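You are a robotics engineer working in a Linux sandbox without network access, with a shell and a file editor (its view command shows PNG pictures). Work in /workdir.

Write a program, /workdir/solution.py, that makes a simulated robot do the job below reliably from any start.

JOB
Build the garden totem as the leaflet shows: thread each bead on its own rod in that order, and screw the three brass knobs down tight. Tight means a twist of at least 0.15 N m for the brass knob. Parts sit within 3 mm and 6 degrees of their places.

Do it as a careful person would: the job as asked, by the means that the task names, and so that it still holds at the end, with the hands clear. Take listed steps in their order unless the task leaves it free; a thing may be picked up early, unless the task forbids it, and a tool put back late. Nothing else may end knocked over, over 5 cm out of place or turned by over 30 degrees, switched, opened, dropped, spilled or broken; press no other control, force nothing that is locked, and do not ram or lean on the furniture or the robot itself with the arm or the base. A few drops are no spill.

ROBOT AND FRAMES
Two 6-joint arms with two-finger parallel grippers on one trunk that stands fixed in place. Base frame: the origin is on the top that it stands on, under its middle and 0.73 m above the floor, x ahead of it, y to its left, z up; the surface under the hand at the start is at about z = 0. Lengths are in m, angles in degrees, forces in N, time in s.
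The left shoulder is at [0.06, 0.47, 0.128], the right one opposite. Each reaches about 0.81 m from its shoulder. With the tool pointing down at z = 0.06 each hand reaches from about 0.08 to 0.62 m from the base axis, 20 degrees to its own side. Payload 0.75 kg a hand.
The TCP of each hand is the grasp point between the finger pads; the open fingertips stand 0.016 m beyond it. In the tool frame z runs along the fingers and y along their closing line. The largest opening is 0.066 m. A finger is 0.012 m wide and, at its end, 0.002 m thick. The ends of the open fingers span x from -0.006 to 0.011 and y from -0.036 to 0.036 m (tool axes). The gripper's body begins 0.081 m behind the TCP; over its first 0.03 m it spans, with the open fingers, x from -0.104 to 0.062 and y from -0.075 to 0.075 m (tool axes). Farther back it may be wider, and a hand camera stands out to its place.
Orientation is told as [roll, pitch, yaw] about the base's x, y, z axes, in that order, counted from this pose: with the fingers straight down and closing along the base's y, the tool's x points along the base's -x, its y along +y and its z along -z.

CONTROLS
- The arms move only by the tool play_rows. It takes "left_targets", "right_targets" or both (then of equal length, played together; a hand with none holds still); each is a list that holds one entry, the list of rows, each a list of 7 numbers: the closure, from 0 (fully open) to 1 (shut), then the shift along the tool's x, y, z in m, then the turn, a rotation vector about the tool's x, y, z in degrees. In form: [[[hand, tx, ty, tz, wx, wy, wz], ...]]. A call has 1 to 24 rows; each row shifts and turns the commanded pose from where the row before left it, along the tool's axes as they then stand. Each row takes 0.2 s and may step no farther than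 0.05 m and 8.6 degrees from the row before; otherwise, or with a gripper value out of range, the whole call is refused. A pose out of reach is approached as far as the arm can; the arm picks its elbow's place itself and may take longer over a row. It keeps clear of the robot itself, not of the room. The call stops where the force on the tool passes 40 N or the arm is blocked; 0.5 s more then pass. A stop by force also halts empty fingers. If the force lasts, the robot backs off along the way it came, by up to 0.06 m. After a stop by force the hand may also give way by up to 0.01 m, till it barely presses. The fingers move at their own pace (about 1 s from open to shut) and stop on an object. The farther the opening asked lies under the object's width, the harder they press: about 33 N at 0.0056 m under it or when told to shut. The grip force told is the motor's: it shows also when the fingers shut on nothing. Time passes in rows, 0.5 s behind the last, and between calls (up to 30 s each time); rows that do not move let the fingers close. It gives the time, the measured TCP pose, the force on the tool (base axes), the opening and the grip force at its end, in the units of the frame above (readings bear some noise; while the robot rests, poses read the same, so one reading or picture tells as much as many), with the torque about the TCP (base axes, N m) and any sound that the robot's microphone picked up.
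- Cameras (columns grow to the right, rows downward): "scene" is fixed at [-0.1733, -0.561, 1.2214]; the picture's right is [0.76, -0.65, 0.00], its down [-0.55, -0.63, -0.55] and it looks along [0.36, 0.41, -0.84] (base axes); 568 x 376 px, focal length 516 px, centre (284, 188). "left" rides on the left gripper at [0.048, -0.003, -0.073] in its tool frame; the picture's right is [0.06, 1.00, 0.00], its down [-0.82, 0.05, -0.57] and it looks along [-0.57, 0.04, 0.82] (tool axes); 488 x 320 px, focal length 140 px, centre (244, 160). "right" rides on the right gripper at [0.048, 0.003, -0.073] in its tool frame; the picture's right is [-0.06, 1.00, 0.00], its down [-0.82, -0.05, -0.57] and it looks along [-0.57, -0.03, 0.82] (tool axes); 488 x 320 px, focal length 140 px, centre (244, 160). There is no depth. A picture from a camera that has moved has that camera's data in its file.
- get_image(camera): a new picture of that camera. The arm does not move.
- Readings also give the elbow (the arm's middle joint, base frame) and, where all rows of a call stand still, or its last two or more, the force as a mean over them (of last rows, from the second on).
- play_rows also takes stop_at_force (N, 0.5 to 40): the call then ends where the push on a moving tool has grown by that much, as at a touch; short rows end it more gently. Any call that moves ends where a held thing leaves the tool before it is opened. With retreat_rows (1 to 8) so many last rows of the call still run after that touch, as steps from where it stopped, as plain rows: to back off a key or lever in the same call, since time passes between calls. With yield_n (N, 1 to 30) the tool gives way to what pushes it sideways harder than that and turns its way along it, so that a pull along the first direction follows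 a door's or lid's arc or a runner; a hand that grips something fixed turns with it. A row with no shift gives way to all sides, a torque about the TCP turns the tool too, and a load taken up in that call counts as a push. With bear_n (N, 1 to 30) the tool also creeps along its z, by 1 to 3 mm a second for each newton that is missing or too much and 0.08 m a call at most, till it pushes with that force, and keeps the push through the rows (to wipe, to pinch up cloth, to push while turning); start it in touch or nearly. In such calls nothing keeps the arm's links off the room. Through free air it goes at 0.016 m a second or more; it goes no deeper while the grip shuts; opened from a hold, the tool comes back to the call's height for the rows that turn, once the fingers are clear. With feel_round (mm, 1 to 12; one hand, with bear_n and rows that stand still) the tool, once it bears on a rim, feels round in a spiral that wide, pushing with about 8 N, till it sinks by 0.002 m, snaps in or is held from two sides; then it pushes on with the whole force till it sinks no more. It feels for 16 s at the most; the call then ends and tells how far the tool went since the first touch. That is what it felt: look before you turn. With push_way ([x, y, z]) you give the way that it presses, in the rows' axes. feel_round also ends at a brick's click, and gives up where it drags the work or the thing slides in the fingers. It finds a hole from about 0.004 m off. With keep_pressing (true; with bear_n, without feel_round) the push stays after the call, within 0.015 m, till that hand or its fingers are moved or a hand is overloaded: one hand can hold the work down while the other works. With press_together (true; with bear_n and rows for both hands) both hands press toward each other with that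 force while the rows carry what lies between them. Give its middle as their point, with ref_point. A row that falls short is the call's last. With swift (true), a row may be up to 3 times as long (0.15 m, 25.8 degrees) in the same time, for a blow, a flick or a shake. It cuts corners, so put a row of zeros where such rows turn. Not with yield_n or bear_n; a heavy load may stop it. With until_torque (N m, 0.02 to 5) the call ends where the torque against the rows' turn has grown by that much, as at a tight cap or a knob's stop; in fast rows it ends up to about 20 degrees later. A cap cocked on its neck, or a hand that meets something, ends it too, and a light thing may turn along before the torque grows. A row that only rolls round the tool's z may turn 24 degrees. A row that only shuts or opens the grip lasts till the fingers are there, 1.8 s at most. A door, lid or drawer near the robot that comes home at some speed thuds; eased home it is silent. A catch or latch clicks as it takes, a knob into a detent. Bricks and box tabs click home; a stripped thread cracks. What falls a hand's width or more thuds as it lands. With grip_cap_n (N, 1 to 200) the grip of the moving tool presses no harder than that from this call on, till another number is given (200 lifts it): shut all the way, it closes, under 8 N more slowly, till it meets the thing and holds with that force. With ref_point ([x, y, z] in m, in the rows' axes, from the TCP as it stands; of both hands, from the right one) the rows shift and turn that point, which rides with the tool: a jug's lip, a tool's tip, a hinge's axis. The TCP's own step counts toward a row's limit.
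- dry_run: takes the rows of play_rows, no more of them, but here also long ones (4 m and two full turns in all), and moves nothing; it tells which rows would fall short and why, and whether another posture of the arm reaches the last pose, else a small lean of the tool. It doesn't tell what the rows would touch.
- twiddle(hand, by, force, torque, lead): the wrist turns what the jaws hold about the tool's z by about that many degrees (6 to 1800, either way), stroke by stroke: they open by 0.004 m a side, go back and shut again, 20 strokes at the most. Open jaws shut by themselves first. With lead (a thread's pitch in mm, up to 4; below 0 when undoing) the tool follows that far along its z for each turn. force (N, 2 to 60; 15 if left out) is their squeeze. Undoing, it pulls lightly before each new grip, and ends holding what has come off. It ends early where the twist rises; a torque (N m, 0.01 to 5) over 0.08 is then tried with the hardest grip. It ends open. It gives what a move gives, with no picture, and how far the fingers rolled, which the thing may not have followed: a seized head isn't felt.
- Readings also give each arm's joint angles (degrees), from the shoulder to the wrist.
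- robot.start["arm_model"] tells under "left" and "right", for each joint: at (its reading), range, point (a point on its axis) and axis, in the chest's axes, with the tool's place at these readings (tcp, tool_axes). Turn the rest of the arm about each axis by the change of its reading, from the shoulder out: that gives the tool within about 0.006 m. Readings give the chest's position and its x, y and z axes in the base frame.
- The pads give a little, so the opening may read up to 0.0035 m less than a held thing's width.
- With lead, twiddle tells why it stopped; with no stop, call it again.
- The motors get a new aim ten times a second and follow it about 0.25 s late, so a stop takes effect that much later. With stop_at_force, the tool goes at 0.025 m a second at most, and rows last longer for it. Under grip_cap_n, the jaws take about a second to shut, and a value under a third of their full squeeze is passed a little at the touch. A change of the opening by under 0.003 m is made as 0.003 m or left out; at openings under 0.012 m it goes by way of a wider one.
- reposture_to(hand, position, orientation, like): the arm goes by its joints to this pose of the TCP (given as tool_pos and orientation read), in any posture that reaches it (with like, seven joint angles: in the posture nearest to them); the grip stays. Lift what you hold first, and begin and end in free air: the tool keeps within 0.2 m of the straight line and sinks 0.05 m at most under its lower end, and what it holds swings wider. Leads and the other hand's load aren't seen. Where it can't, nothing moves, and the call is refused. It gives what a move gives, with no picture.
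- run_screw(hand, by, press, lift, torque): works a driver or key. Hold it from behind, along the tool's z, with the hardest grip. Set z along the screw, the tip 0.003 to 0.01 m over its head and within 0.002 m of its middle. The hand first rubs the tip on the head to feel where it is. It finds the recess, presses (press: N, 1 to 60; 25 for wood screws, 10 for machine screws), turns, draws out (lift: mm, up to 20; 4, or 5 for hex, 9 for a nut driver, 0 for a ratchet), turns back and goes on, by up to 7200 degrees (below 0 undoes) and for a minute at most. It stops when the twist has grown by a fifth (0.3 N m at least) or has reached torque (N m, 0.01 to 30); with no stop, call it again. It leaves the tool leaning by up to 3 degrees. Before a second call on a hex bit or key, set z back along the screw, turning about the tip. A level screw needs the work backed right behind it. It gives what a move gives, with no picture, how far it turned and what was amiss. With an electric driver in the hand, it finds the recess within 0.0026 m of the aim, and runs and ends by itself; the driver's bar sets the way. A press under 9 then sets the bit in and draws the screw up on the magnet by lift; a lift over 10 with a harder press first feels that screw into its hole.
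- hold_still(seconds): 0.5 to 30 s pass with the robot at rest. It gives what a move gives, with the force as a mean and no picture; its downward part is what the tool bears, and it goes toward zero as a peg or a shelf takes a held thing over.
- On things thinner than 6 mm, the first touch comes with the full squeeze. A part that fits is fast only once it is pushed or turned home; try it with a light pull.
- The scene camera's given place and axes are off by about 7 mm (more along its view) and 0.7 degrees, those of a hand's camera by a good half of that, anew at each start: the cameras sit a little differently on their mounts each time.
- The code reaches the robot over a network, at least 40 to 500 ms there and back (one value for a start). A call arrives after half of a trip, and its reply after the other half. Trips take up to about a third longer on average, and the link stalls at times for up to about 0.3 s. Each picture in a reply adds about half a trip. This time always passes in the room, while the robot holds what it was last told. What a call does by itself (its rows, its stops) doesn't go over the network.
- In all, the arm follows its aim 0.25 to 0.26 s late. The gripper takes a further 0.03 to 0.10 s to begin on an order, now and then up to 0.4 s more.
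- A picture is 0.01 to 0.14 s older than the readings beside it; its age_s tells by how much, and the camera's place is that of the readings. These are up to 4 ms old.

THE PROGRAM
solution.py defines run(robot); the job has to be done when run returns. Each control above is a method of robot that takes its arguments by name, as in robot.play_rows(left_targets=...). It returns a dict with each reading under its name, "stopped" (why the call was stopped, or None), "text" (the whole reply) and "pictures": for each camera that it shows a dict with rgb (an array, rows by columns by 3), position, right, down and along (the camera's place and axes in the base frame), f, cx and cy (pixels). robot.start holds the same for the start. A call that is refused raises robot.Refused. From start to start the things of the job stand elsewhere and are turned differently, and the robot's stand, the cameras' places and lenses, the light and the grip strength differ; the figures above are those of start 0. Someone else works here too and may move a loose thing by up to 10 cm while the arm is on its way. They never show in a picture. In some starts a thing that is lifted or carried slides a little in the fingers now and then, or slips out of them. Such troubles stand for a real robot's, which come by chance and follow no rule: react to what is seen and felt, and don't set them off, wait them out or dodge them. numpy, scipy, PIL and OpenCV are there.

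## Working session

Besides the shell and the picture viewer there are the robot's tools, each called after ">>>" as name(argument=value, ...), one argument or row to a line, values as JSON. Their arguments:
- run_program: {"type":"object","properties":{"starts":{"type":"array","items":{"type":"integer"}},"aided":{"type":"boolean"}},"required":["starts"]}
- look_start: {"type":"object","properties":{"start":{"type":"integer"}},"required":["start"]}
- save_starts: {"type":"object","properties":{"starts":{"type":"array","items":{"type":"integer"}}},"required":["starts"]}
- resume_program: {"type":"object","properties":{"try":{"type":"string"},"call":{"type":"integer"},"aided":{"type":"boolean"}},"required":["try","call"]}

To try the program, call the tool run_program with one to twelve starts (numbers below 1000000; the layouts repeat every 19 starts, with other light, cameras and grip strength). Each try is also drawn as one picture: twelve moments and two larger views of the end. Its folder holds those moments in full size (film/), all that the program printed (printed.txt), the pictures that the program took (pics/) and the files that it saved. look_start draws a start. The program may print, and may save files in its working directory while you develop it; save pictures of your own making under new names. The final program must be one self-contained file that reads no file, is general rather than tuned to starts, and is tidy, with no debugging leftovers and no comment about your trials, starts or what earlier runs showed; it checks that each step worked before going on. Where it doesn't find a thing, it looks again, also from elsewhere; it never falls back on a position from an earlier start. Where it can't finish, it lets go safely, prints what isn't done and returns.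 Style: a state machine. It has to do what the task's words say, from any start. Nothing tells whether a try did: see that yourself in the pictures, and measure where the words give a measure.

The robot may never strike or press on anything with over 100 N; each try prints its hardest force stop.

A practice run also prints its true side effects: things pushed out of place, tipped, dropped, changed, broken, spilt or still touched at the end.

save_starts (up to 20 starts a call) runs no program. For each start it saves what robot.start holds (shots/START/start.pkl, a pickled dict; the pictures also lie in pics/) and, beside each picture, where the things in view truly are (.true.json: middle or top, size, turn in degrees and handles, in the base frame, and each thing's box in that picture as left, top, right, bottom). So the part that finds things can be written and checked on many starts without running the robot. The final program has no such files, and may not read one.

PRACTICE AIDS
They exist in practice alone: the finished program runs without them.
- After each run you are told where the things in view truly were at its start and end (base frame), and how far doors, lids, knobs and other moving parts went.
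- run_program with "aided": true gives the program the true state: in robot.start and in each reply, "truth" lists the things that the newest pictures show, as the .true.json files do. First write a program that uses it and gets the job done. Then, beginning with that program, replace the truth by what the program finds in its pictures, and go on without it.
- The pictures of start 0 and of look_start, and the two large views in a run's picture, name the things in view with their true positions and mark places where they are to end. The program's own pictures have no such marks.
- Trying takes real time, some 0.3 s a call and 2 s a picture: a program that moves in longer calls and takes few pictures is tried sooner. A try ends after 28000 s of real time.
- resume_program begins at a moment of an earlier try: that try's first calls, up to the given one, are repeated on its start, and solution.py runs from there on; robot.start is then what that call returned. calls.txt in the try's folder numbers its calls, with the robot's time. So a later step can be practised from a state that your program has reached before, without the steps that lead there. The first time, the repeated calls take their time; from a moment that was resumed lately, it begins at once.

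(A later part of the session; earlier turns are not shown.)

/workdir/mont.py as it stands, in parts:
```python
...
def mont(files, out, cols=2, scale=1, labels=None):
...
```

```bash
cd /workdir && ls -la && ls src && cat src/p1_geometry.py
```

```text
total 140488
drwxr-xr-x  9 agent agent      4096 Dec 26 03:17 .
drwxr-xr-x 22 root  root       4096 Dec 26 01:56 ..
-rw-r--r--  1 agent agent       816 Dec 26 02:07 cal1.py
-rw-r--r--  1 agent agent      3689 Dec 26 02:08 cal2.py
-rw-r--r--  1 agent agent 143713682 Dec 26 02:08 cal3.pkl
-rw-r--r--  1 agent agent      1646 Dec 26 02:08 cal3.py
-rw-r--r--  1 agent agent      2819 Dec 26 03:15 col.py
-rw-r--r--  1 agent agent      1287 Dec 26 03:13 crops.py
-rw-r--r--  1 agent agent      1544 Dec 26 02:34 data.py
-rw-r--r--  1 agent agent      2020 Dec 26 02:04 exp1.py
-rw-r--r--  1 agent agent      1392 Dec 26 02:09 exp2.py
-rw-r--r--  1 agent agent      1758 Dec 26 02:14 exp3.py
-rw-r--r--  1 agent agent      1156 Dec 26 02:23 exp4.py
-rw-r--r--  1 agent agent      1959 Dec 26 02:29 exp5.py
-rw-r--r--  1 agent agent      1987 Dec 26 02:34 exp6.py
-rw-r--r--  1 agent agent      1419 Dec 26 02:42 exp7.py
-rw-r--r--  1 agent agent       973 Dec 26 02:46 exp8.py
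-rw-r--r--  1 agent agent      1300 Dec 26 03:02 exp9.py
-rw-r--r--  1 agent agent      1127 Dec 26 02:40 fric.py
drwxr-xr-x  2 agent agent      4096 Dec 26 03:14 gt
-rw-r--r--  1 agent agent      3127 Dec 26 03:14 gt.py
-rw-r--r--  1 agent agent      3227 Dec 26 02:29 lib0.py
-rw-r--r--  1 agent agent       913 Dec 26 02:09 lib1.py
-rw-r--r--  1 agent agent      2176 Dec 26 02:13 lib2.py
-rw-r--r--  1 agent agent       782 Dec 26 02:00 mont.py
drwxr-xr-x  2 agent agent      4096 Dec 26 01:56 pics
-rw-r--r--  1 agent agent       867 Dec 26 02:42 plotj.py
drwxr-xr-x 38 agent agent      4096 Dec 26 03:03 runs
-rw-r--r--  1 agent agent      1279 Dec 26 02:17 shape.py
drwxr-xr-x 21 agent agent      4096 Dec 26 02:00 shots
-rw-r--r--  1 agent agent      7616 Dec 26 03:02 solution.py
drwxr-xr-x  2 agent agent      4096 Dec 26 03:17 src
drwxr-xr-x  3 agent agent      4096 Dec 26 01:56 start0
drwxr-xr-x  2 agent agent      4096 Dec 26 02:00 v
p1_geometry.py
"""Build the garden totem: thread sixteen beads on three rods and screw three knobs down tight.

The hand cameras survey the table and calibrate both arms on what they see. A state machine then
takes the parts one by one in the leaflet's order: look, grasp, check, thread or screw, check.
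Lengths are in metres and angles in radians, unless a name says degrees.
"""
from dataclasses import dataclass, field
from itertools import product

import cv2
import numpy as np
from scipy.optimize import linear_sum_assignment
from scipy.spatial.transform import Rotation

DEG = np.pi / 180
UP = np.array([0.0, 0.0, 1.0])

# ---------------------------------------------------------------------------------------------
# The kit
# ---------------------------------------------------------------------------------------------

# The leaflet's rods from left to right as seen from the label, each from the bottom up.
LEAFLET = (
    ("green disc", "white round", "brown tapered", "blue disc", "yellow barrel"),
    ("blue barrel", "yellow disc", "green round", "white tapered", "brown disc", "blue round"),
    ("brown round", "white disc", "blue tapered", "green barrel", "yellow tapered"),
)
KNOB = "brass knob"
BEADS = [kind for stack in LEAFLET for kind in stack]

BOARD_SIZE = np.array([0.30, 0.76, 0.012])
BASE_SIZE = np.array([0.09, 0.23, 0.030])     # the label lies along the base's -x edge
ROD_PLACES = (0.08, 0.0, -0.08)               # along the base's y
ROD_RADIUS = 0.003
THREAD = 0.010                                # a rod's length above its last bead


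def circle(radius, height, count=32):
    angle = np.arange(count) * 2 * np.pi / count
    return np.stack([radius * np.cos(angle), radius * np.sin(angle), np.full(count, height)], 1)


class Shape:
    """A convex solid of revolution about z, given by (radius, height) corners in millimetres."""

    def __init__(self, corners, symmetric=True):
        corners = np.array(corners) / 1000
        self.symmetric = symmetric
        self.face = corners[-1]
        self.corners = np.r_[corners, corners * [1, -1]] if symmetric else corners
        self.points = np.concatenate([circle(*corner) for corner in self.corners])
        self.radius, self.half = self.corners.max(0)

    def extent(self, cosine):
        """How far the solid reaches in a direction that has this cosine to its axis."""
        return (self.corners @ [np.sqrt(max(0.0, 1 - cosine ** 2)), cosine]).max()


SHAPES = {
    "disc": Shape([(26, 4), (11.5, 8.5)]),
    "round": Shape([(17.5, 5.5), (9.3, 14)]),
    "tapered": Shape([(21.5, 3), (9, 11.5)]),
    "barrel": Shape([(15, 10.5), (13.5, 13)]),
    "knob": Shape([(3, 11), (7, 9.3), (10.5, 6), (12.5, 1), (12.5, -10.2), (11.8, -11)], False),
}


def shape_of(kind):
    return SHAPES[kind.split()[1]]


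def stack_height(kinds):
    return sum(2 * shape_of(kind).half for kind in kinds)


# ---------------------------------------------------------------------------------------------
# Rotations and the arms' kinematics (all of it works on stacks of poses as well)
# ---------------------------------------------------------------------------------------------

SIDES = {"left": 1, "right": -1}
SHOULDERS = {side: np.array([0.06, 0.47 * sign, 0.128]) for side, sign in SIDES.items()}
UPPER_ARM, FOREARM, HAND, ELBOW_OFFSET = 0.3059, 0.3, 0.1998, 11.22 * DEG
TOOL_DOWN = np.diag([-1.0, 1.0, -1.0])


def unit(vector):
    return vector / (np.linalg.norm(vector, axis=-1, keepdims=True) + 1e-12)


def angle_between(a, b):
    return np.arccos(np.clip(np.sum(unit(a) * unit(b), axis=-1), -1, 1))


def turn(axis, angle):
    """Rotation about axis 0 (x), 1 (y) or 2 (z)."""
    i, j = (axis + 1) % 3, (axis + 2) % 3
    matrix = np.zeros(np.shape(angle) + (3, 3))
    matrix[..., axis, axis] = 1
    matrix[..., i, i] = matrix[..., j, j] = np.cos(angle)
    matrix[..., j, i] = np.sin(angle)
    matrix[..., i, j] = -matrix[..., j, i]
    return matrix


def rotation(vector):
    return cv2.Rodrigues(np.asarray(vector, float))[0]


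def rotation_vector(matrix):
    return Rotation.from_matrix(matrix).as_rotvec()


def swing(start, end):
    """The shortest rotation that takes one direction to another."""
    return rotation(unit(np.cross(start, end) + [1e-9, 0, 0]) * angle_between(start, end))


def hand_pose(azimuth, lean, roll=0.0):
    """Fingers down, leaning towards the azimuth; a positive lean has the camera underneath."""
    return turn(2, azimuth) @ turn(1, np.pi - lean) @ turn(2, roll)


def forward(side, joints):
    """TCP position and tool axes at these joint angles."""
    q = np.moveaxis(np.asarray(joints), -1, 0)
    waist = turn(2, q[0])
    forearm = waist @ turn(1, q[1] + q[2])
    axes = forearm @ turn(2, q[3]) @ turn(1, q[4]) @ turn(2, q[5])
    upper = waist @ turn(1, q[1] + ELBOW_OFFSET)
    links = UPPER_ARM * upper[..., 2] + FOREARM * forearm[..., 2] + HAND * axes[..., 2]
    return SHOULDERS[side] + links, axes


def inverse(side, position, axes):
    """Elbow-up joint angles for a pose; out of reach, the elbow comes out straight."""
    x, y, z = np.moveaxis(position - HAND * axes[..., 2] - SHOULDERS[side], -1, 0)
    cosine = (x * x + y * y + z * z - UPPER_ARM ** 2 - FOREARM ** 2) / (2 * UPPER_ARM * FOREARM)
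    bend = np.arccos(np.clip(cosine, -1, 1))
    waist = np.arctan2(y, x)
    upper = np.arctan2(np.hypot(x, y), z) - np.arctan2(FOREARM * np.sin(bend),
                                                       UPPER_ARM + FOREARM * np.cos(bend))
    wrist = np.swapaxes(turn(2, waist) @ turn(1, upper + bend), -1, -2) @ axes
    return np.stack([waist, upper - ELBOW_OFFSET, bend + ELBOW_OFFSET,
                     np.arctan2(wrist[..., 1, 2], wrist[..., 0, 2]),
                     np.arccos(np.clip(wrist[..., 2, 2], -1, 1)),
                     np.arctan2(wrist[..., 2, 1], -wrist[..., 2, 0])], -1)
```

```bash
cd /workdir && cat lib0.py lib1.py lib2.py
```

```text
import numpy as np, pickle
from scipy.spatial.transform import Rotation as Ro
np.set_printoptions(precision=4,suppress=True,linewidth=200)
R0=np.diag([-1,1,-1.])
def rot(rpy): return Ro.from_euler('xyz',rpy,degrees=True).as_matrix()@R0
def rpy(R): return Ro.from_matrix(R@R0).as_euler('xyz',degrees=True)
def Rz(a):
    c,s=np.cos(a),np.sin(a);return np.array([[c,-s,0],[s,c,0],[0,0,1.]])
def Ry(a):
    c,s=np.cos(a),np.sin(a);return np.array([[c,0,s],[0,1,0],[-s,0,c]])
SH={'left':np.array([0.06,0.47,0.128]),'right':np.array([0.06,-0.47,0.128])}
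L1,A1,L2,L3=0.3059,np.radians(11.22),0.3,0.1998
def qread(h,r):
    q=np.radians(np.array(r[h+'_joint angles']))[[0,1,3,4,5,6]]
    return q*([-1,1,1,-1,1,-1] if h=='left' else 1)
def fk(h,q):
    B=Rz(q[0]);e=SH[h]+B@Ry(q[1]+A1)@[0,0,L1]
    F=B@Ry(q[1]+q[2]);w=e+F@[0,0,L2]
    R=F@Rz(q[3])@Ry(q[4])@Rz(q[5])
    return w+R[:,2]*L3,R
def ik(h,p,R,near=None):
    w=np.array(p)-R[:,2]*L3-SH[h];d=np.linalg.norm(w)
    if d>L1+L2+0.004: return None
    q1=np.arctan2(w[1],w[0]);r=np.hypot(w[0],w[1])
    b=np.arccos(min(1,(d*d-L1*L1-L2*L2)/(2*L1*L2)))
    u=np.arctan2(r,w[2])-np.arctan2(L2*np.sin(b),L1+L2*np.cos(b))
    M=(Rz(q1)@Ry(u+b)).T@R
    q=np.array([q1,u-A1,b+A1,np.arctan2(M[1,2],M[0,2]),np.arccos(np.clip(M[2,2],-1,1)),np.arctan2(M[2,1],-M[2,0])])
    return q
def tool(az,tilt,roll=0):
    """fingers lean by tilt towards azimuth az; roll about the fingers"""
    return Rz(np.radians(az))@Ry(np.radians(180-tilt))@Rz(np.radians(roll))
LOG=[];VERB=True
class Arm:
    def __init__(s,robot,h):
        s.r=robot;s.h=h;s.last=robot.start;s.g=0
        s.p,s.R=s.pose()
    def pose(s):
        return np.array(s.last[s.h+'_tool_pos']),rot(s.last[s.h+'_orientation'])
    def play(s,rows,**k):
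        r=s.r.play_rows(**{s.h+'_targets':[[list(map(float,x)) for x in rows]]},**k)
        s.note(r);return r
    def note(s,r):
        s.last=r;r['cmd']=(s.h,s.p,s.R);LOG.append(r)
        p,R=s.pose()
        extra=[l for l in r['text'].split('\n') if not l.startswith(('left_','right_','chest','time')) and 'joints allow' not in l]
        if VERB: print(s.h,'cmd',s.p,'err mm',((p-s.p)*1000).round(1),'deg',Ro.from_matrix(R@s.R.T).as_rotvec(degrees=True).round(1),'F',r[s.h+'_wrist_force'],'gap',r[s.h+'_finger_gap'],r[s.h+'_gripper_force'],'t',r['time'],r['stopped'],extra)
    def rows(s,poses):
        out=[]
        for p,R in poses:
            out.append([s.g,*(s.R.T@(p-s.p)),*Ro.from_matrix(s.R.T@R).as_rotvec(degrees=True)]);s.p,s.R=p,R
        return out
    def run(s,poses,**k):
        for i in range(0,len(poses),24): r=s.play(s.rows(poses[i:i+24]),**k)
        return r
    def go(s,p,R=None,step=0.04,ang=7,**k):
        p=np.array(p,float);R=s.R if R is None else R
        w=Ro.from_matrix(s.R.T@R).as_rotvec(degrees=True)
        n=int(max(1,np.ceil(np.linalg.norm(p-s.p)/step),np.ceil(np.linalg.norm(w)/ang)))
        return s.run([(s.p+(p-s.p)*i/n,s.R@Ro.from_rotvec(w*i/n,degrees=True).as_matrix()) for i in range(1,n+1)],**k)
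    def pic(s,c=None):
        r=s.r.get_image(camera=c or s.h);r['state']={k:v for k,v in s.last.items() if k not in('pictures','truth')};LOG.append(r);return r
def save():
    pickle.dump(LOG,open('log.pkl','wb'))
CAL={'right':np.r_[np.radians([-0.0,-0.27,0.12,-0.59,0.33,-3.19])],'left':np.radians([0.65,-0.93,0.82,-2.87,-1.26,-1.02])}
def qmeas(a):
    return ik(a.h,*a.pose())
def true_pose(a):
    return fk(a.h,qmeas(a)+CAL[a.h])
def qfor(a,p,R):
    q=ik(a.h,np.array(p,float),R)
    assert q is not None,(p,'unreachable')
    return q-CAL[a.h]
def jump(a,p,R):
    q=qfor(a,p,R);P,Q=fk(a.h,q)
    like=np.degrees(q)*([-1,1,1,-1,1,-1] if a.h=='left' else 1)
    r=a.r.reposture_to(hand=a.h,position=[float(x) for x in P],orientation=[float(x) for x in rpy(Q)],like=[float(x) for x in np.insert(like,2,0)])
    a.p,a.R=P,Q;a.note(r)
    print('   q',np.degrees(q).round(0),'dq',np.degrees(q-qmeas(a)).round(2))
    return q
def line(a,p,R=None,**k):
    if R is None: R=fk(a.h,ik(a.h,a.p,a.R)+CAL[a.h])[1]
    return a.go(*fk(a.h,qfor(a,p,R)),**k)
def azim(h,p): return np.degrees(np.arctan2(p[1]-SH[h][1],p[0]-SH[h][0]))
BAND=np.radians([0.2,0.85,0.6,0.2,0.3,0.3])
def bias(q):
    r=L1*np.sin(q[1]+A1)*0.75+0.45*L2*np.sin(q[1]+q[2])
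    return np.radians([0,-1.0,-0.2,0,-0.2,0])
def cmdq(a): return ik(a.h,a.p,a.R)
def glide(a,qs,hold=1,**k):
    """follow read-space joint path with friction feed-forward"""
    prev=qmeas(a);s=np.zeros(6);poses=[]
    for q in qs:
        d=q-prev;s=np.where(abs(d)>np.radians(0.02),np.sign(d),s);prev=q
        poses.append(fk(a.h,q+a.bias+BAND*s))
    poses+=[poses[-1]]*hold
    r=a.run(poses,**k);a.s=s
    return r
def settle(a,q,tol=0.0005,n=4):
    for i in range(n):
        qm=qmeas(a);e=q-qm
        pe=fk(a.h,q)[0]-fk(a.h,qm)[0]
        print('   settle',i,np.degrees(e).round(2),(pe*1000).round(1))
        if np.linalg.norm(pe)<tol and abs(e).max()<np.radians(0.4): break
        c=cmdq(a)
        lag=c-qm
        move=abs(e)>np.radians(0.03)
        want=a.bias+BAND*np.sign(e)
        lag2=np.where(np.sign(e)==a.s,np.where(np.sign(e)>0,np.maximum(lag,want),np.minimum(lag,want)),want)
        c=np.where(move,q+lag2,q+a.bias)
        a.s=np.where(move,np.sign(e),0)
        P=fk(a.h,c);a.run([P,P])
def tline(a,p,R=None,step=0.02,**k):
    p0,Rs=true_pose(a);p=np.array(p,float);R=Rs if R is None else R
    w=Ro.from_matrix(Rs.T@R).as_rotvec()
    n=int(max(1,np.ceil(np.linalg.norm(p-p0)/step),np.ceil(np.linalg.norm(w)/0.08)))
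    qs=[qfor(a,p0+(p-p0)*i/n,Rs@Ro.from_rotvec(w*i/n).as_matrix()) for i in range(1,n+1)]
    r=glide(a,qs,**k)
    print('   tline err',((true_pose(a)[0]-p)*1000).round(1),np.degrees(qs[-1]-qmeas(a)).round(2))
    return qs[-1]
def tjump(a,p,R):
    q=qfor(a,p,R);s=np.sign(q-qmeas(a));c=q+a.bias+BAND*s
    P,Q=fk(a.h,c)
    like=np.degrees(c)*([-1,1,1,-1,1,-1] if a.h=='left' else 1)
    r=a.r.reposture_to(hand=a.h,position=[float(x) for x in P],orientation=[float(x) for x in rpy(Q)],like=[float(x) for x in np.insert(like,2,0)])
    a.p,a.R=P,Q;a.note(r);a.s=s
    return q
def grip(a,g,**k):
    a.g=g;return a.play([[g,0,0,0,0,0,0]],**k)
def arms(robot):
    L=Arm(robot,'left');A=Arm(robot,'right')
    L.bias=np.radians([0,-0.5,-0.2,0,-0.2,0]);A.bias=np.radians([0,-1.1,-0.25,0,-0.25,0])
    return L,A
```

```bash
cd /workdir && cat exp6.py data.py gt.py; ls runs
```

```text
VIEWS=[((0.22,0.30,0.23),0,0,0),((0.39,0.30,0.23),0,0,0),((0.40,0.12,0.26),0,8,0),((0.26,0.10,0.26),0,0,0),
((0.24,0.14,0.26),35,25,0),((0.28,0.22,0.23),70,35,0),((0.38,0.18,0.25),105,25,0),((0.40,0.04,0.26),50,20,0),((0.38,0.06,0.25),70,15,-30),
((0.32,0.30,0.16),60,10,0),((0.30,0.30,0.15),-10,35,0),((0.22,0.33,0.14),-50,10,0)]
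def qgo(a,q,hold=1):
    q0=cmdq(a)
    n=1
    while True:
        P=[fk(a.h,q0+(q-q0)*i/n) for i in range(n+1)]
        if all(np.linalg.norm(P[i][0]-P[i+1][0])<0.045 and Ro.from_matrix(P[i][1].T@P[i+1][1]).magnitude()<0.14 for i in range(n)): break
        n+=1
    a.run(P[1:]+[P[-1]]*hold)
def sync(a,q):
    P,Q=fk(a.h,q)
    like=np.degrees(q)*([-1,1,1,-1,1,-1] if a.h=='left' else 1)
    r=a.r.reposture_to(hand=a.h,position=[float(x) for x in P],orientation=[float(x) for x in rpy(Q)],like=[float(x) for x in np.insert(like,2,0)])
    a.p,a.R=P,Q;a.note(r)
def run(robot):
    L=Arm(robot,'left');A=Arm(robot,'right')
    LOG.append(robot.start)
    rng=np.random.default_rng(0)
    for a,s in((L,1),(A,-1)):
        qgo(a,ik(a.h,(a.p+0.15*(SH[a.h]-a.p))*[1,1,0]+[0,0,0.27],a.R))
        sync(a,ik(a.h,[0.26,0.45*s,0.26],tool(0,0)))
    for a,s in((L,1),(A,-1)):
        for p,az,t,roll in VIEWS:
            q=ik(a.h,np.array(p)*[1,s,1],tool(-s*az,t,-s*roll))
            qgo(a,q);a.pic()
            if 'reach' in a.last['text']: print('reach',p);sync(a,q)
        for p,az,t in [((0.25,0.35,0.15),20,0),((0.45,0.38,0.12),20,10),((0.40,0.22,0.2),50,30),((0.33,0.05,0.29),55,10),((0.33,-0.08,0.29),60,40)]:
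            q=ik(a.h,np.array(p)*[1,s,1],tool(-s*az,t));qgo(a,q)
            for k in range(10):
                d=rng.choice([-1,1],6)*np.radians([1.5,2.2,2.2,1.5,1.5,1.5])*rng.choice([1,1,0.6])
                qgo(a,q+d,hold=k%2)
                if 'reach' in a.last['text']: print('reach',p);sync(a,q)
            r=robot.hold_still(seconds=3);a.note(r)
        qgo(a,ik(a.h,[0.26,0.45*s,0.28],tool(0,0)))
    A.pic('scene')
    save()
import glob,pickle,json,numpy as np,os
NAMES=['green disc','white round','brown tapered','blue disc','yellow barrel','blue barrel','yellow disc','green round','white tapered','brown disc','blue round','brown round','white disc','blue tapered','green barrel','yellow tapered']
def surveys():
    out={}
    for f in sorted(glob.glob('runs/00[89]_*/log.pkl')+glob.glob('runs/01[02]_*/log.pkl')):
        out[int(f.split('start')[1].split('/')[0])%19]=f
    return dict(sorted(out.items()))
def truth(L):
    lists=[r['truth'] for r in L if r.get('truth')]
    lists=[t['things'] if isinstance(t,dict) else t for t in lists]
    T=[];edges=set()
    for l in lists:
        ids=[]
        for t in l:
            k=[i for i,u in enumerate(T) if u['name']==t['name'] and np.linalg.norm(np.subtract(u['centre'],t['centre']))<0.012]
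            if not k: T.append(t);k=[len(T)-1]
            ids.append(k[0])
        edges|=set(zip(ids,ids[1:]))
    order=[];left=list(range(len(T)))
    while left:
        k=[i for i in left if not any((j,i) in edges for j in left if j!=i)]
        k=k[0] if k else left[0]
        order.append(k);left.remove(k)
    return [T[i] for i in order]
if __name__=='__main__':
    for n,f in surveys().items():
        T=truth(pickle.load(open(f,'rb')))
        ok=[t['name'].split()[0] for t in T[1:17]]==[x.split()[1] for x in NAMES]
        print(n,len(T),ok,[(*t['centre'],t['tilt']) for t in T if 'knob' in t['name']],[(NAMES[i],t['tilt']) for i,t in enumerate(T[1:17]) if t['tilt']>3],[t['name'] for t in T[20:]])
from lib0 import *
from data import *
import cv2
from scipy.optimize import least_squares
def proj(pos,C,X):
    d=(X-pos)@C
    return np.stack([244+140*d[...,0]/d[...,2],160+140*d[...,1]/d[...,2]],-1),d[...,2]
def model(h,x,v):
    p,R=fk(h,v['q']+x[:6])
    return p+R@(v['t']+x[6:9]),R@v['M']@Ro.from_rotvec(x[9:12]).as_matrix()
S=[1.0,1.4,2,2.8,4]
if __name__=='__main__':
  G={}
  for n,f in surveys().items():
    L=pickle.load(open(f,'rb'));T=truth(L)
    names=[t['name'].split()[0] for t in T[1:]];P={}
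    j=0
    for t in T[1:]:
        if 'knob' in t['name']: continue
        while j<16 and NAMES[j].split()[1]!=t['name'].split()[0]: j+=1
        if j<16: P[NAMES[j]]=t;j+=1
    pts=np.array([[*t['centre'][:2],t['foot_top_z'][1]] for t in P.values() if t['tilt'] in(0,180)])
    G[n]=dict(parts=P,base=T[0],views=[],cal={},start={k:v for k,v in L[0].items() if k!='truth'},scene=[r['pictures']['scene'] for r in L[1:] if 'scene' in r.get('pictures',{})][0])
    for h in ['left','right']:
        V=[];c=L[0]['pictures'][h];R=rot(L[0][h+'_orientation'])
        for r in L[1:]:
            if h in r.get('pictures',{}):
                c=r['pictures'][h];st=r['state'];R=rot(st[h+'_orientation']);p=np.array(st[h+'_tool_pos'])
                C=np.stack([c['right'],c['down'],c['along']],1)
                g=np.log(c['rgb'].astype(np.float32)[...,0]+20)
                V.append(dict(h=h,rgb=c['rgb'],pic=c,state=st,q=ik(h,p,R),M=R.T@C,t=R.T@(c['position']-p),D=np.array([cv2.GaussianBlur(g,(0,0),s*1.8)-cv2.GaussianBlur(g,(0,0),s*0.8) for s in S])))
        x=np.zeros(12)
        for rad in [18,14,8,5,3,3]:
            for v in V:
                pos,C=model(h,x,v);uv,z=proj(pos,C,pts);v['obs']=[]
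                for k in range(len(pts)):
                    u,w=uv[k];dist=np.linalg.norm(pts[k]-pos)
                    if z[k]<0.05 or dist>0.45 or (pos[2]-pts[k,2])/dist<0.65 or not(20<u<468 and 20<w<135+8*(rad<6)-10*(rad>10)) : continue
                    D=v['D'][np.argmin(abs(np.log(np.array(S)/(0.0045*140/z[k]*0.7))))];u0,w0=int(round(u)),int(round(w))
                    Q=D[w0-rad:w0+rad+1,u0-rad:u0+rad+1];a,b=np.unravel_index(Q.argmax(),Q.shape)
                    if min(a,b)==0 or max(a,b)==2*rad or Q.max()<0.12: continue
                    du=0.5*(Q[a,b-1]-Q[a,b+1])/(Q[a,b-1]-2*Q[a,b]+Q[a,b+1]);dv=0.5*(Q[a-1,b]-Q[a+1,b])/(Q[a-1,b]-2*Q[a,b]+Q[a+1,b])
                    v['obs'].append((k,u0-rad+b+du+0.5,w0-rad+a+dv+0.5))
                v['obs']=np.array(v['obs']).reshape(-1,3)
            def fn(x):
                return np.r_[np.concatenate([(proj(*model(h,x,v),pts[v['obs'][:,0].astype(int)])[0]-v['obs'][:,1:]).ravel() for v in V]),x/np.r_[[0.02]*3,[0.04]*3,[0.004]*3,[0.007]*3]*0.5]
            s=least_squares(fn,x,loss='soft_l1',f_scale=0.7);x=s.x;r=s.fun[:-12]
        print(n,h[0],len(r)//2,'med %.2f'%np.median(abs(r)),np.degrees(x[:6]).round(1),(x[6:9]*1000).round(0),np.degrees(x[9:]).round(1))
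        for v in V:
            v['pos'],v['C']=model(h,x,v);del v['D']
        G[n]['views']+=V;G[n]['cal'][h]=x
  for n in G: pickle.dump(G[n],open(f'gt/{n}.pkl','wb'))
002_start3
003_start3
004_start3
005_start3
006_start3
007_start3
008_start19
008_start20
008_start21
008_start22
009_start19
009_start23
009_start24
009_start25
009_start26
009_start27
009_start28
009_start29
009_start30
009_start31
009_start32
009_start33
010_start34
010_start35
010_start36
010_start37
011_start3
012_start19
012_start27
012_start36
013_start3
014_start3
015_start3
016_start3
017_start3
018_start3
```

```bash
cd /workdir && cat mont.py && python -c "
import pickle
from mont import mont
G=pickle.load(open('gt/3.pkl','rb'))
print(G.keys(), G['views'][0].keys(), G['views'][0]['pic'].keys(), G['base'])
print(G['parts']['green disc'])
mont([v['rgb'] for v in G['views'][12:24]],'v/m.png',3,1.25,[str(i) for i in range(12)])
"
```

```text
import sys, numpy as np
from PIL import Image, ImageDraw
def mont(files, out, cols=2, scale=1, labels=None):
    ims=[Image.open(f).convert('RGB') if isinstance(f,str) else Image.fromarray(f) for f in files]
    ims=[i.resize((int(i.width*scale),int(i.height*scale)),Image.LANCZOS) for i in ims]
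    w=max(i.width for i in ims);h=max(i.height for i in ims)
    rows=(len(ims)+cols-1)//cols
    M=Image.new('RGB',(w*cols,h*rows))
    for k,i in enumerate(ims):
        d=ImageDraw.Draw(i)
        l=labels[k] if labels else (files[k] if isinstance(files[k],str) else str(k))
        d.text((2,2),str(l)[-40:],fill=(255,0,255))
        M.paste(i,((k%cols)*w,(k//cols)*h))
    M.save(out)
if __name__=='__main__':
    mont(sys.argv[4:],sys.argv[1],int(sys.argv[2]),float(sys.argv[3]))
dict_keys(['parts', 'base', 'views', 'cal', 'start', 'scene']) dict_keys(['h', 'rgb', 'pic', 'state', 'q', 'M', 't', 'obs', 'pos', 'C']) dict_keys(['position', 'right', 'down', 'along', 'f', 'cx', 'cy', 'age_s', 'rgb']) {'name': 'totem base', 'centre': [0.31, 0.015, 0.101], 'size': [0.23, 0.09, 0.179], 'yaw': -90.0, 'tilt': 0, 'foot_top_z': [0.012, 0.191]}
{'name': 'disc bead', 'centre': [0.35, 0.349, 0.021], 'size': [0.052, 0.052, 0.017], 'yaw': 90.0, 'tilt': 0, 'foot_top_z': [0.012, 0.029]}
```

View /workdir/v/m.png

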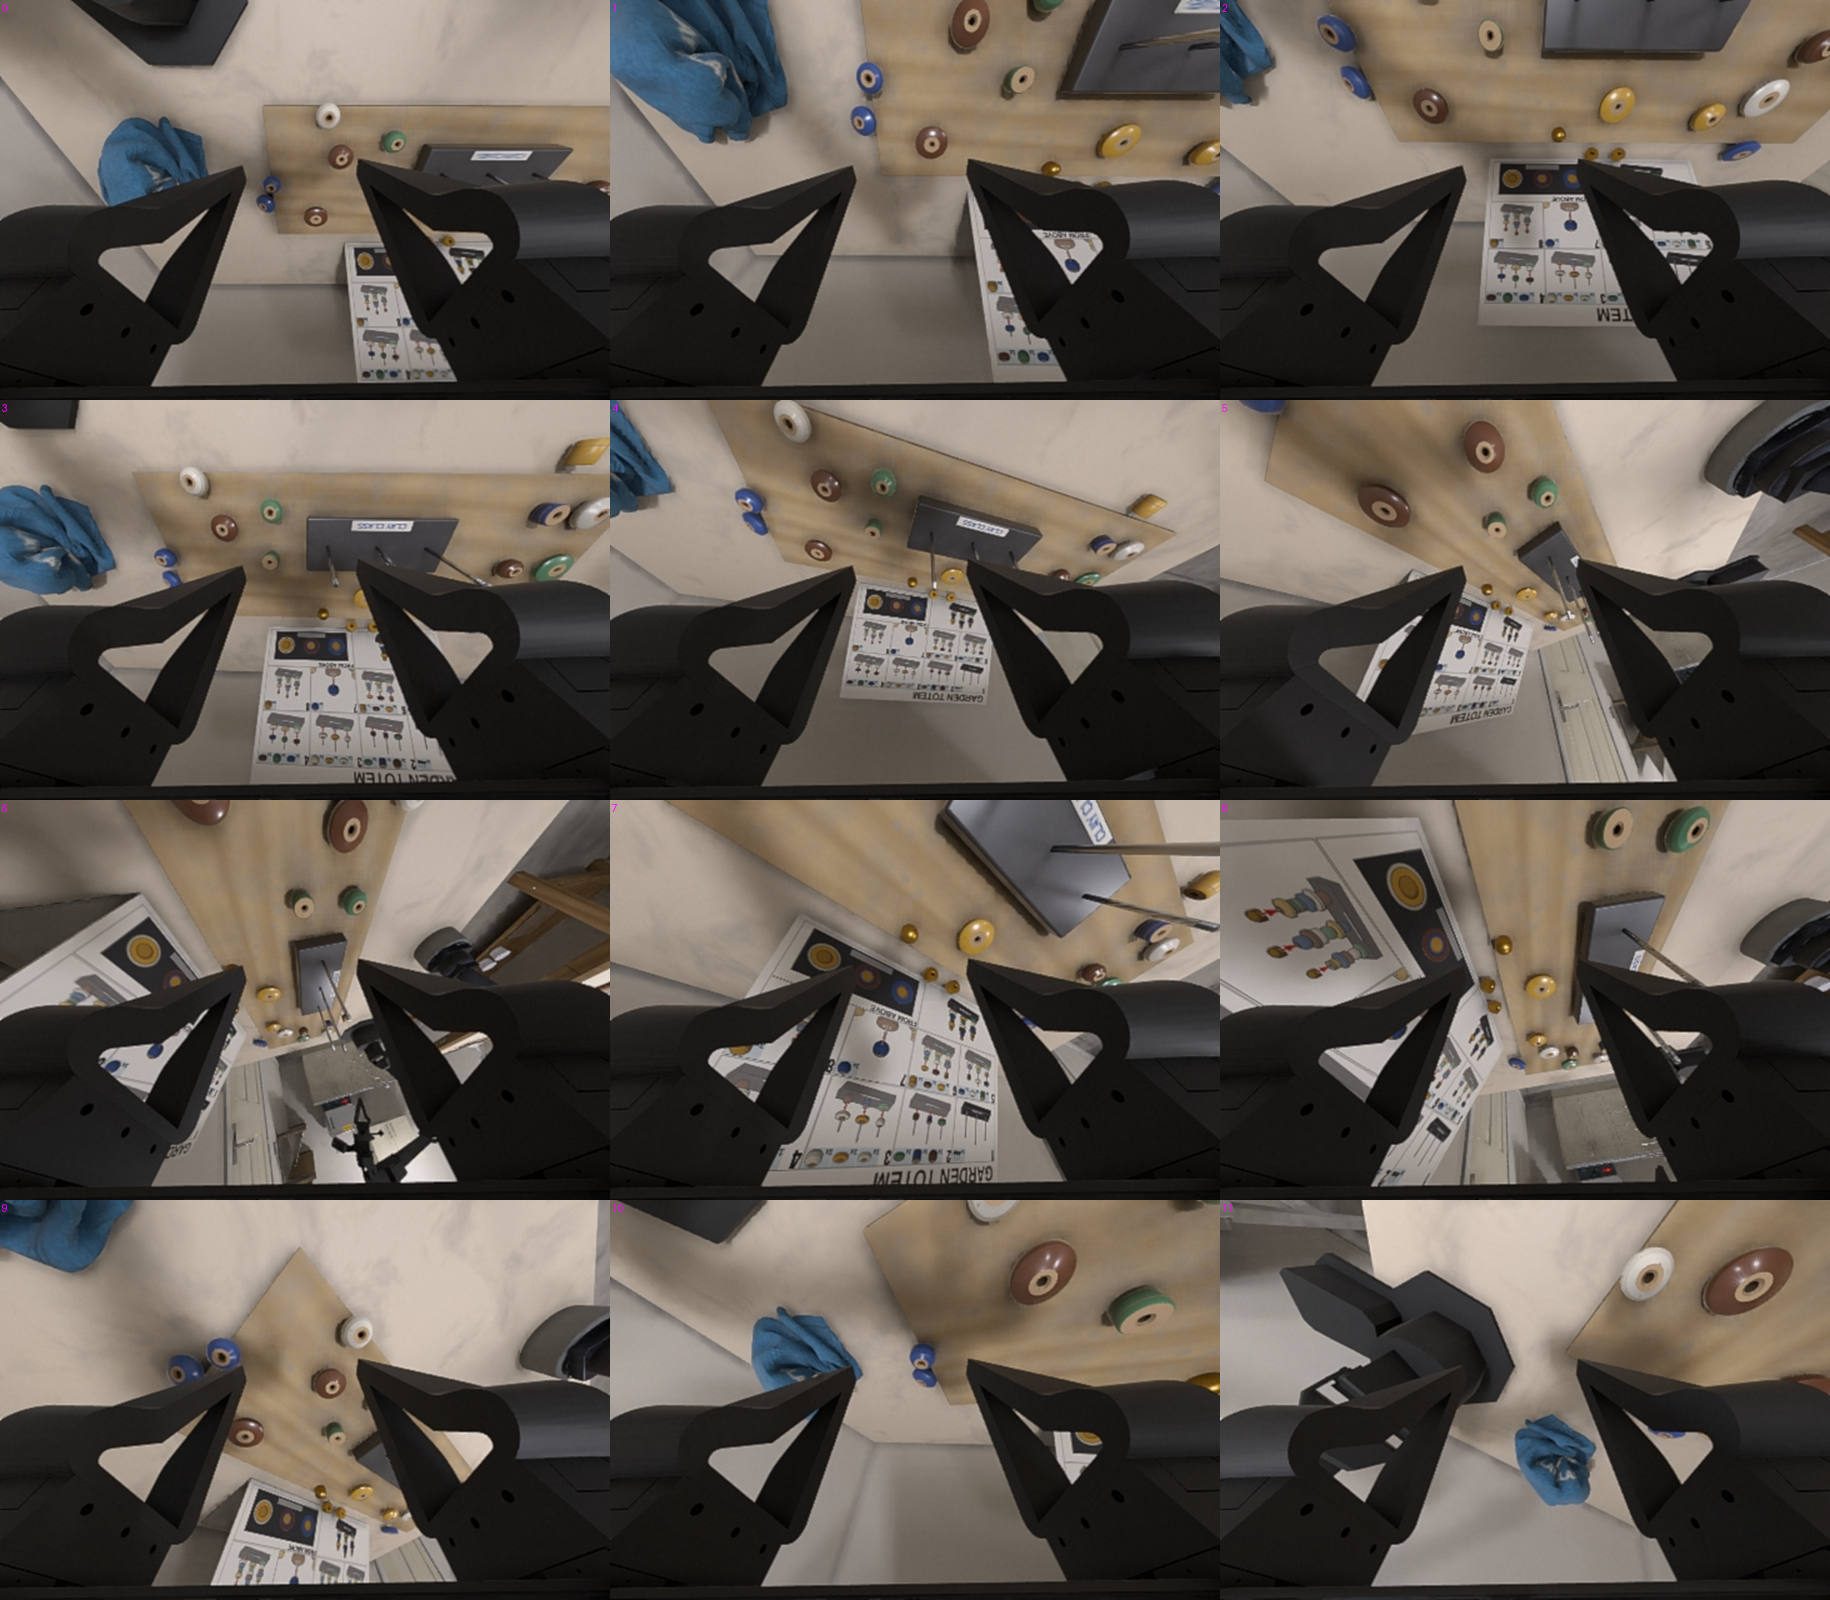

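```bash
cd /workdir && cat col.py | head -40; python - <<'E'
import pickle,numpy as np
np.set_printoptions(precision=3,suppress=True,linewidth=200)
for n in range(19):
    G=pickle.load(open(f'gt/{n}.pkl','rb'))
    v=G['views'][0];w=G['views'][12]
    print(n,v['pic']['f'],w['pic']['f'],v['pic']['cx'],v['pic']['cy'],v['t'],w['t'],G['base']['centre'],G['base']['yaw'],(G['cal']['left'][6:9]*1000).round(0),(G['cal']['right'][6:9]*1000).round(0))
print(G['start'].keys())
E
```

```text
from gt import *
DIM={'disc':(0.026,0.0085,0.0115,0.004),'round':(0.0175,0.014,0.0093,0.0055),'tapered':(0.0215,0.0115,0.009,0.003),'barrel':(0.015,0.013,0.0125,0.0105)}
a=np.linspace(0,2*np.pi,16,endpoint=False);c=np.stack([np.cos(a),np.sin(a),0*a],1)
D={};W=[]
for n in range(19):
    G=pickle.load(open(f'gt/{n}.pkl','rb'))
    for vi,v in enumerate(G['views']):
        def samp(X):
            uv,z=proj(v['pos'],v['C'],X);m=(z>0.05)&(uv[:,0]>3)&(uv[:,0]<485)&(uv[:,1]>3)&(uv[:,1]<125)&(np.linalg.norm(X-v['pos'],axis=1)<0.42)
            return v['rgb'][uv[m,1].astype(int),uv[m,0].astype(int)].astype(float)
        X=np.stack([*np.meshgrid(np.arange(0.22,0.43,0.01),np.arange(-0.3,0.35,0.01)),],-1).reshape(-1,2);X=np.c_[X,np.full(len(X),0.012)]
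        X=X[np.linalg.norm(X[:,:2]-G['base']['centre'][:2],axis=1)>0.15]
        w=samp(X)
        if len(w)<60: continue
        lw=np.log(w+4);ch=np.median(lw-lw.mean(1,keepdims=True),0);ref=ch+np.median(lw.mean(1));W.append((n,v['h'],ref))
        def add(k,s): D.setdefault(k,[]).append(np.log(s+4)-ref)
        add('wood',w[::20])
        X=np.stack([*np.meshgrid(np.arange(0.08,0.12,0.02),np.r_[np.arange(-0.3,-0.12,0.02),np.arange(0.12,0.3,0.02)]),],-1).reshape(-1,2);add('table',samp(np.c_[X,np.zeros(len(X))]))
        b=G['base'];X=np.array(b['centre'])*[1,1,0]+[0,0,0.042]+np.outer(np.linspace(-0.1,0.1,12),Rz(np.radians(b['yaw']))[:,0]);add('base',samp(X))
        for k,t in G['parts'].items():
            if t['tilt'] not in(0,180): continue
            R,H,r,hb=DIM[k.split()[1]];p=np.array(t['centre']);d=v['pos']-p
            if np.linalg.norm(d)>0.33 or d[2]/np.linalg.norm(d)<0.7: continue
            if 'barrel' not in k: add(k.split()[0],samp(p+c*(R+r)/2+[0,0,(H+hb)/2]))
            if 'round' not in k and 'tap' not in k: add('ring',samp(p+c*0.0085+[0,0,H])[::2])
im=np.full((900,1800,3),235,np.uint8)
cols=dict(wood=(0,140,255),table=(200,120,255),base=(0,0,0),green=(0,170,0),white=(255,255,0),brown=(20,40,130),blue=(255,0,0),yellow=(0,220,220),ring=(0,0,255))
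for k in cols:
    s=np.concatenate(D[k]);A=s[:,0]-s[:,1];B=s[:,1]-s[:,2];Lm=s.mean(1)
    print(k,len(s),'r-g',np.percentile(A,[5,50,95]).round(2),'g-b',np.percentile(B,[5,50,95]).round(2),'L',np.percentile(Lm,[5,50,95]).round(2))
    for i in np.random.permutation(len(s))[:1200]:
        cv2.circle(im,(int(450+A[i]*500),int(500-B[i]*400)),1,cols[k],-1);cv2.circle(im,(int(1400+Lm[i]*300),int(500-B[i]*400)),1,cols[k],-1)
cv2.imwrite('v/a.png',im)
for n in range(0,19,2):
    for h in ['left','right']:
        r=np.array([w[2] for w in W if w[:2]==(n,h)]);print(n,h[0],'rg %.2f±%.3f gb %.2f±%.3f L %d..%d'%(np.mean(r[:,0]-r[:,1]),np.std(r[:,0]-r[:,1]),np.mean(r[:,1]-r[:,2]),np.std(r[:,1]-r[:,2]),np.exp(r.mean(1)).min(),np.exp(r.mean(1)).max()),end=' | ')
    print()
0 140.0 140.0 244.0 160.0 [ 0.049 -0.003 -0.073] [ 0.048  0.004 -0.073] [0.285, 0.023, 0.101] 35.0 [-3. -4.  0.] [-3. -5.  9.]
1 140.0 140.0 244.0 160.0 [ 0.047 -0.004 -0.073] [ 0.049  0.003 -0.073] [0.28, 0.02, 0.1] -177.0 [0. 5. 1.] [  2.  -4. -10.]
2 140.0 140.0 244.0 160.0 [ 0.047 -0.002 -0.073] [ 0.047  0.002 -0.073] [0.276, -0.006, 0.1] -156.0 [ 1. -2.  1.] [-3.  2.  9.]
3 140.0 140.0 244.0 160.0 [ 0.049 -0.003 -0.073] [ 0.048  0.004 -0.073] [0.31, 0.015, 0.101] -90.0 [ 8.  1. -6.] [-3.  1. -6.]
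4 140.0 140.0 244.0 160.0 [ 0.047 -0.002 -0.073] [ 0.047  0.003 -0.073] [0.275, -0.01, 0.101] 35.0 [-5. -1.  3.] [1. 3. 9.]
5 140.0 140.0 244.0 160.0 [ 0.047 -0.004 -0.073] [ 0.048  0.002 -0.073] [0.269, 0.019, 0.1] 175.0 [ 4. -4. -6.] [ 3. -1.  6.]
6 140.0 140.0 244.0 160.0 [ 0.048 -0.002 -0.073] [ 0.047  0.003 -0.073] [0.254, 0.02, 0.101] 110.0 [12.  1.  3.] [-5.  1.  9.]
7 140.0 140.0 244.0 160.0 [ 0.048 -0.002 -0.073] [ 0.047  0.003 -0.073] [0.204, 0.024, 0.1] -170.0 [-5. -1. -4.] [-1. -1.  2.]
8 140.0 140.0 244.0 160.0 [ 0.047 -0.004 -0.073] [ 0.048  0.002 -0.073] [0.31, 0.065, 0.101] -90.0 [-2. -2. -2.] [ 1. -2.  2.]
9 140.0 140.0 244.0 160.0 [ 0.047 -0.002 -0.073] [ 0.047  0.002 -0.073] [0.31, 0.015, 0.101] -90.0 [-2.  4.  5.] [-5. -0.  6.]
10 140.0 140.0 244.0 160.0 [ 0.049 -0.003 -0.073] [ 0.048  0.004 -0.073] [0.31, 0.015, 0.101] -90.0 [-1.  2.  3.] [-2. -9.  2.]
11 140.0 140.0 244.0 160.0 [ 0.047 -0.002 -0.073] [ 0.047  0.003 -0.073] [0.217, 0.024, 0.101] 42.0 [-3. -0. -2.] [-1.  1.  3.]
12 140.0 140.0 244.0 160.0 [ 0.049 -0.003 -0.073] [ 0.049  0.003 -0.073] [0.31, 0.065, 0.101] -90.0 [-3. -1.  5.] [-8. -2.  4.]
13 140.0 140.0 244.0 160.0 [ 0.048 -0.004 -0.073] [ 0.049  0.003 -0.073] [0.26, -0.023, 0.1] 29.0 [-2.  3. -3.] [-0. -4. -6.]
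14 140.0 140.0 244.0 160.0 [ 0.047 -0.003 -0.073] [ 0.047  0.002 -0.073] [0.31, 0.065, 0.101] -90.0 [ 0. -1.  4.] [ 0. -3.  0.]
15 140.0 140.0 244.0 160.0 [ 0.049 -0.003 -0.073] [ 0.047  0.004 -0.072] [0.256, -0.04, 0.1] 146.0 [-7.  0. -4.] [  5.  -5. -12.]
16 140.0 140.0 244.0 160.0 [ 0.047 -0.004 -0.073] [ 0.048  0.002 -0.073] [0.31, 0.015, 0.101] -90.0 [-4.  0.  6.] [ 5.  3. -4.]
17 140.0 140.0 244.0 160.0 [ 0.049 -0.003 -0.073] [ 0.048  0.004 -0.073] [0.282, 0.09, 0.1] -167.0 [-5. -4. -1.] [-8. -6. -2.]
18 140.0 140.0 244.0 160.0 [ 0.049 -0.003 -0.073] [ 0.048  0.004 -0.073] [0.27, 0.015, 0.101] 105.0 [-4.  0. -2.] [ 2.  2. -3.]
dict_keys(['stopped', 'text', 'time', 'left_tool_pos', 'left_orientation', 'left_wrist_force', 'left_torque', 'left_finger_gap', 'left_gripper_force', 'left_joint angles', 'left_elbow', 'right_tool_pos', 'right_orientation', 'right_wrist_force', 'right_torque', 'right_finger_gap', 'right_gripper_force', 'right_joint angles', 'right_elbow', 'chest position', 'chest axes', 'pictures', 'arm_model'])
```

```bash
cd /workdir && python - <<'E'
import pickle,numpy as np,cv2
from mont import mont
ims=[]
for n,k in((3,12),(6,0),(15,12)):
    G=pickle.load(open(f'gt/{n}.pkl','rb'))
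    A=np.array([v['rgb'] for v in G['views'][k:k+12]])
    m=np.percentile(A,85,axis=0)
    m=(255*(m/255)**0.6).astype(np.uint8)
    ims.append(cv2.resize(m[110:260,80:410],None,fx=3.5,fy=3.5,interpolation=cv2.INTER_CUBIC))
mont(ims,'v/m.png',1,1,['3r','6l','15r'])
E
```

```text
(no output)
```

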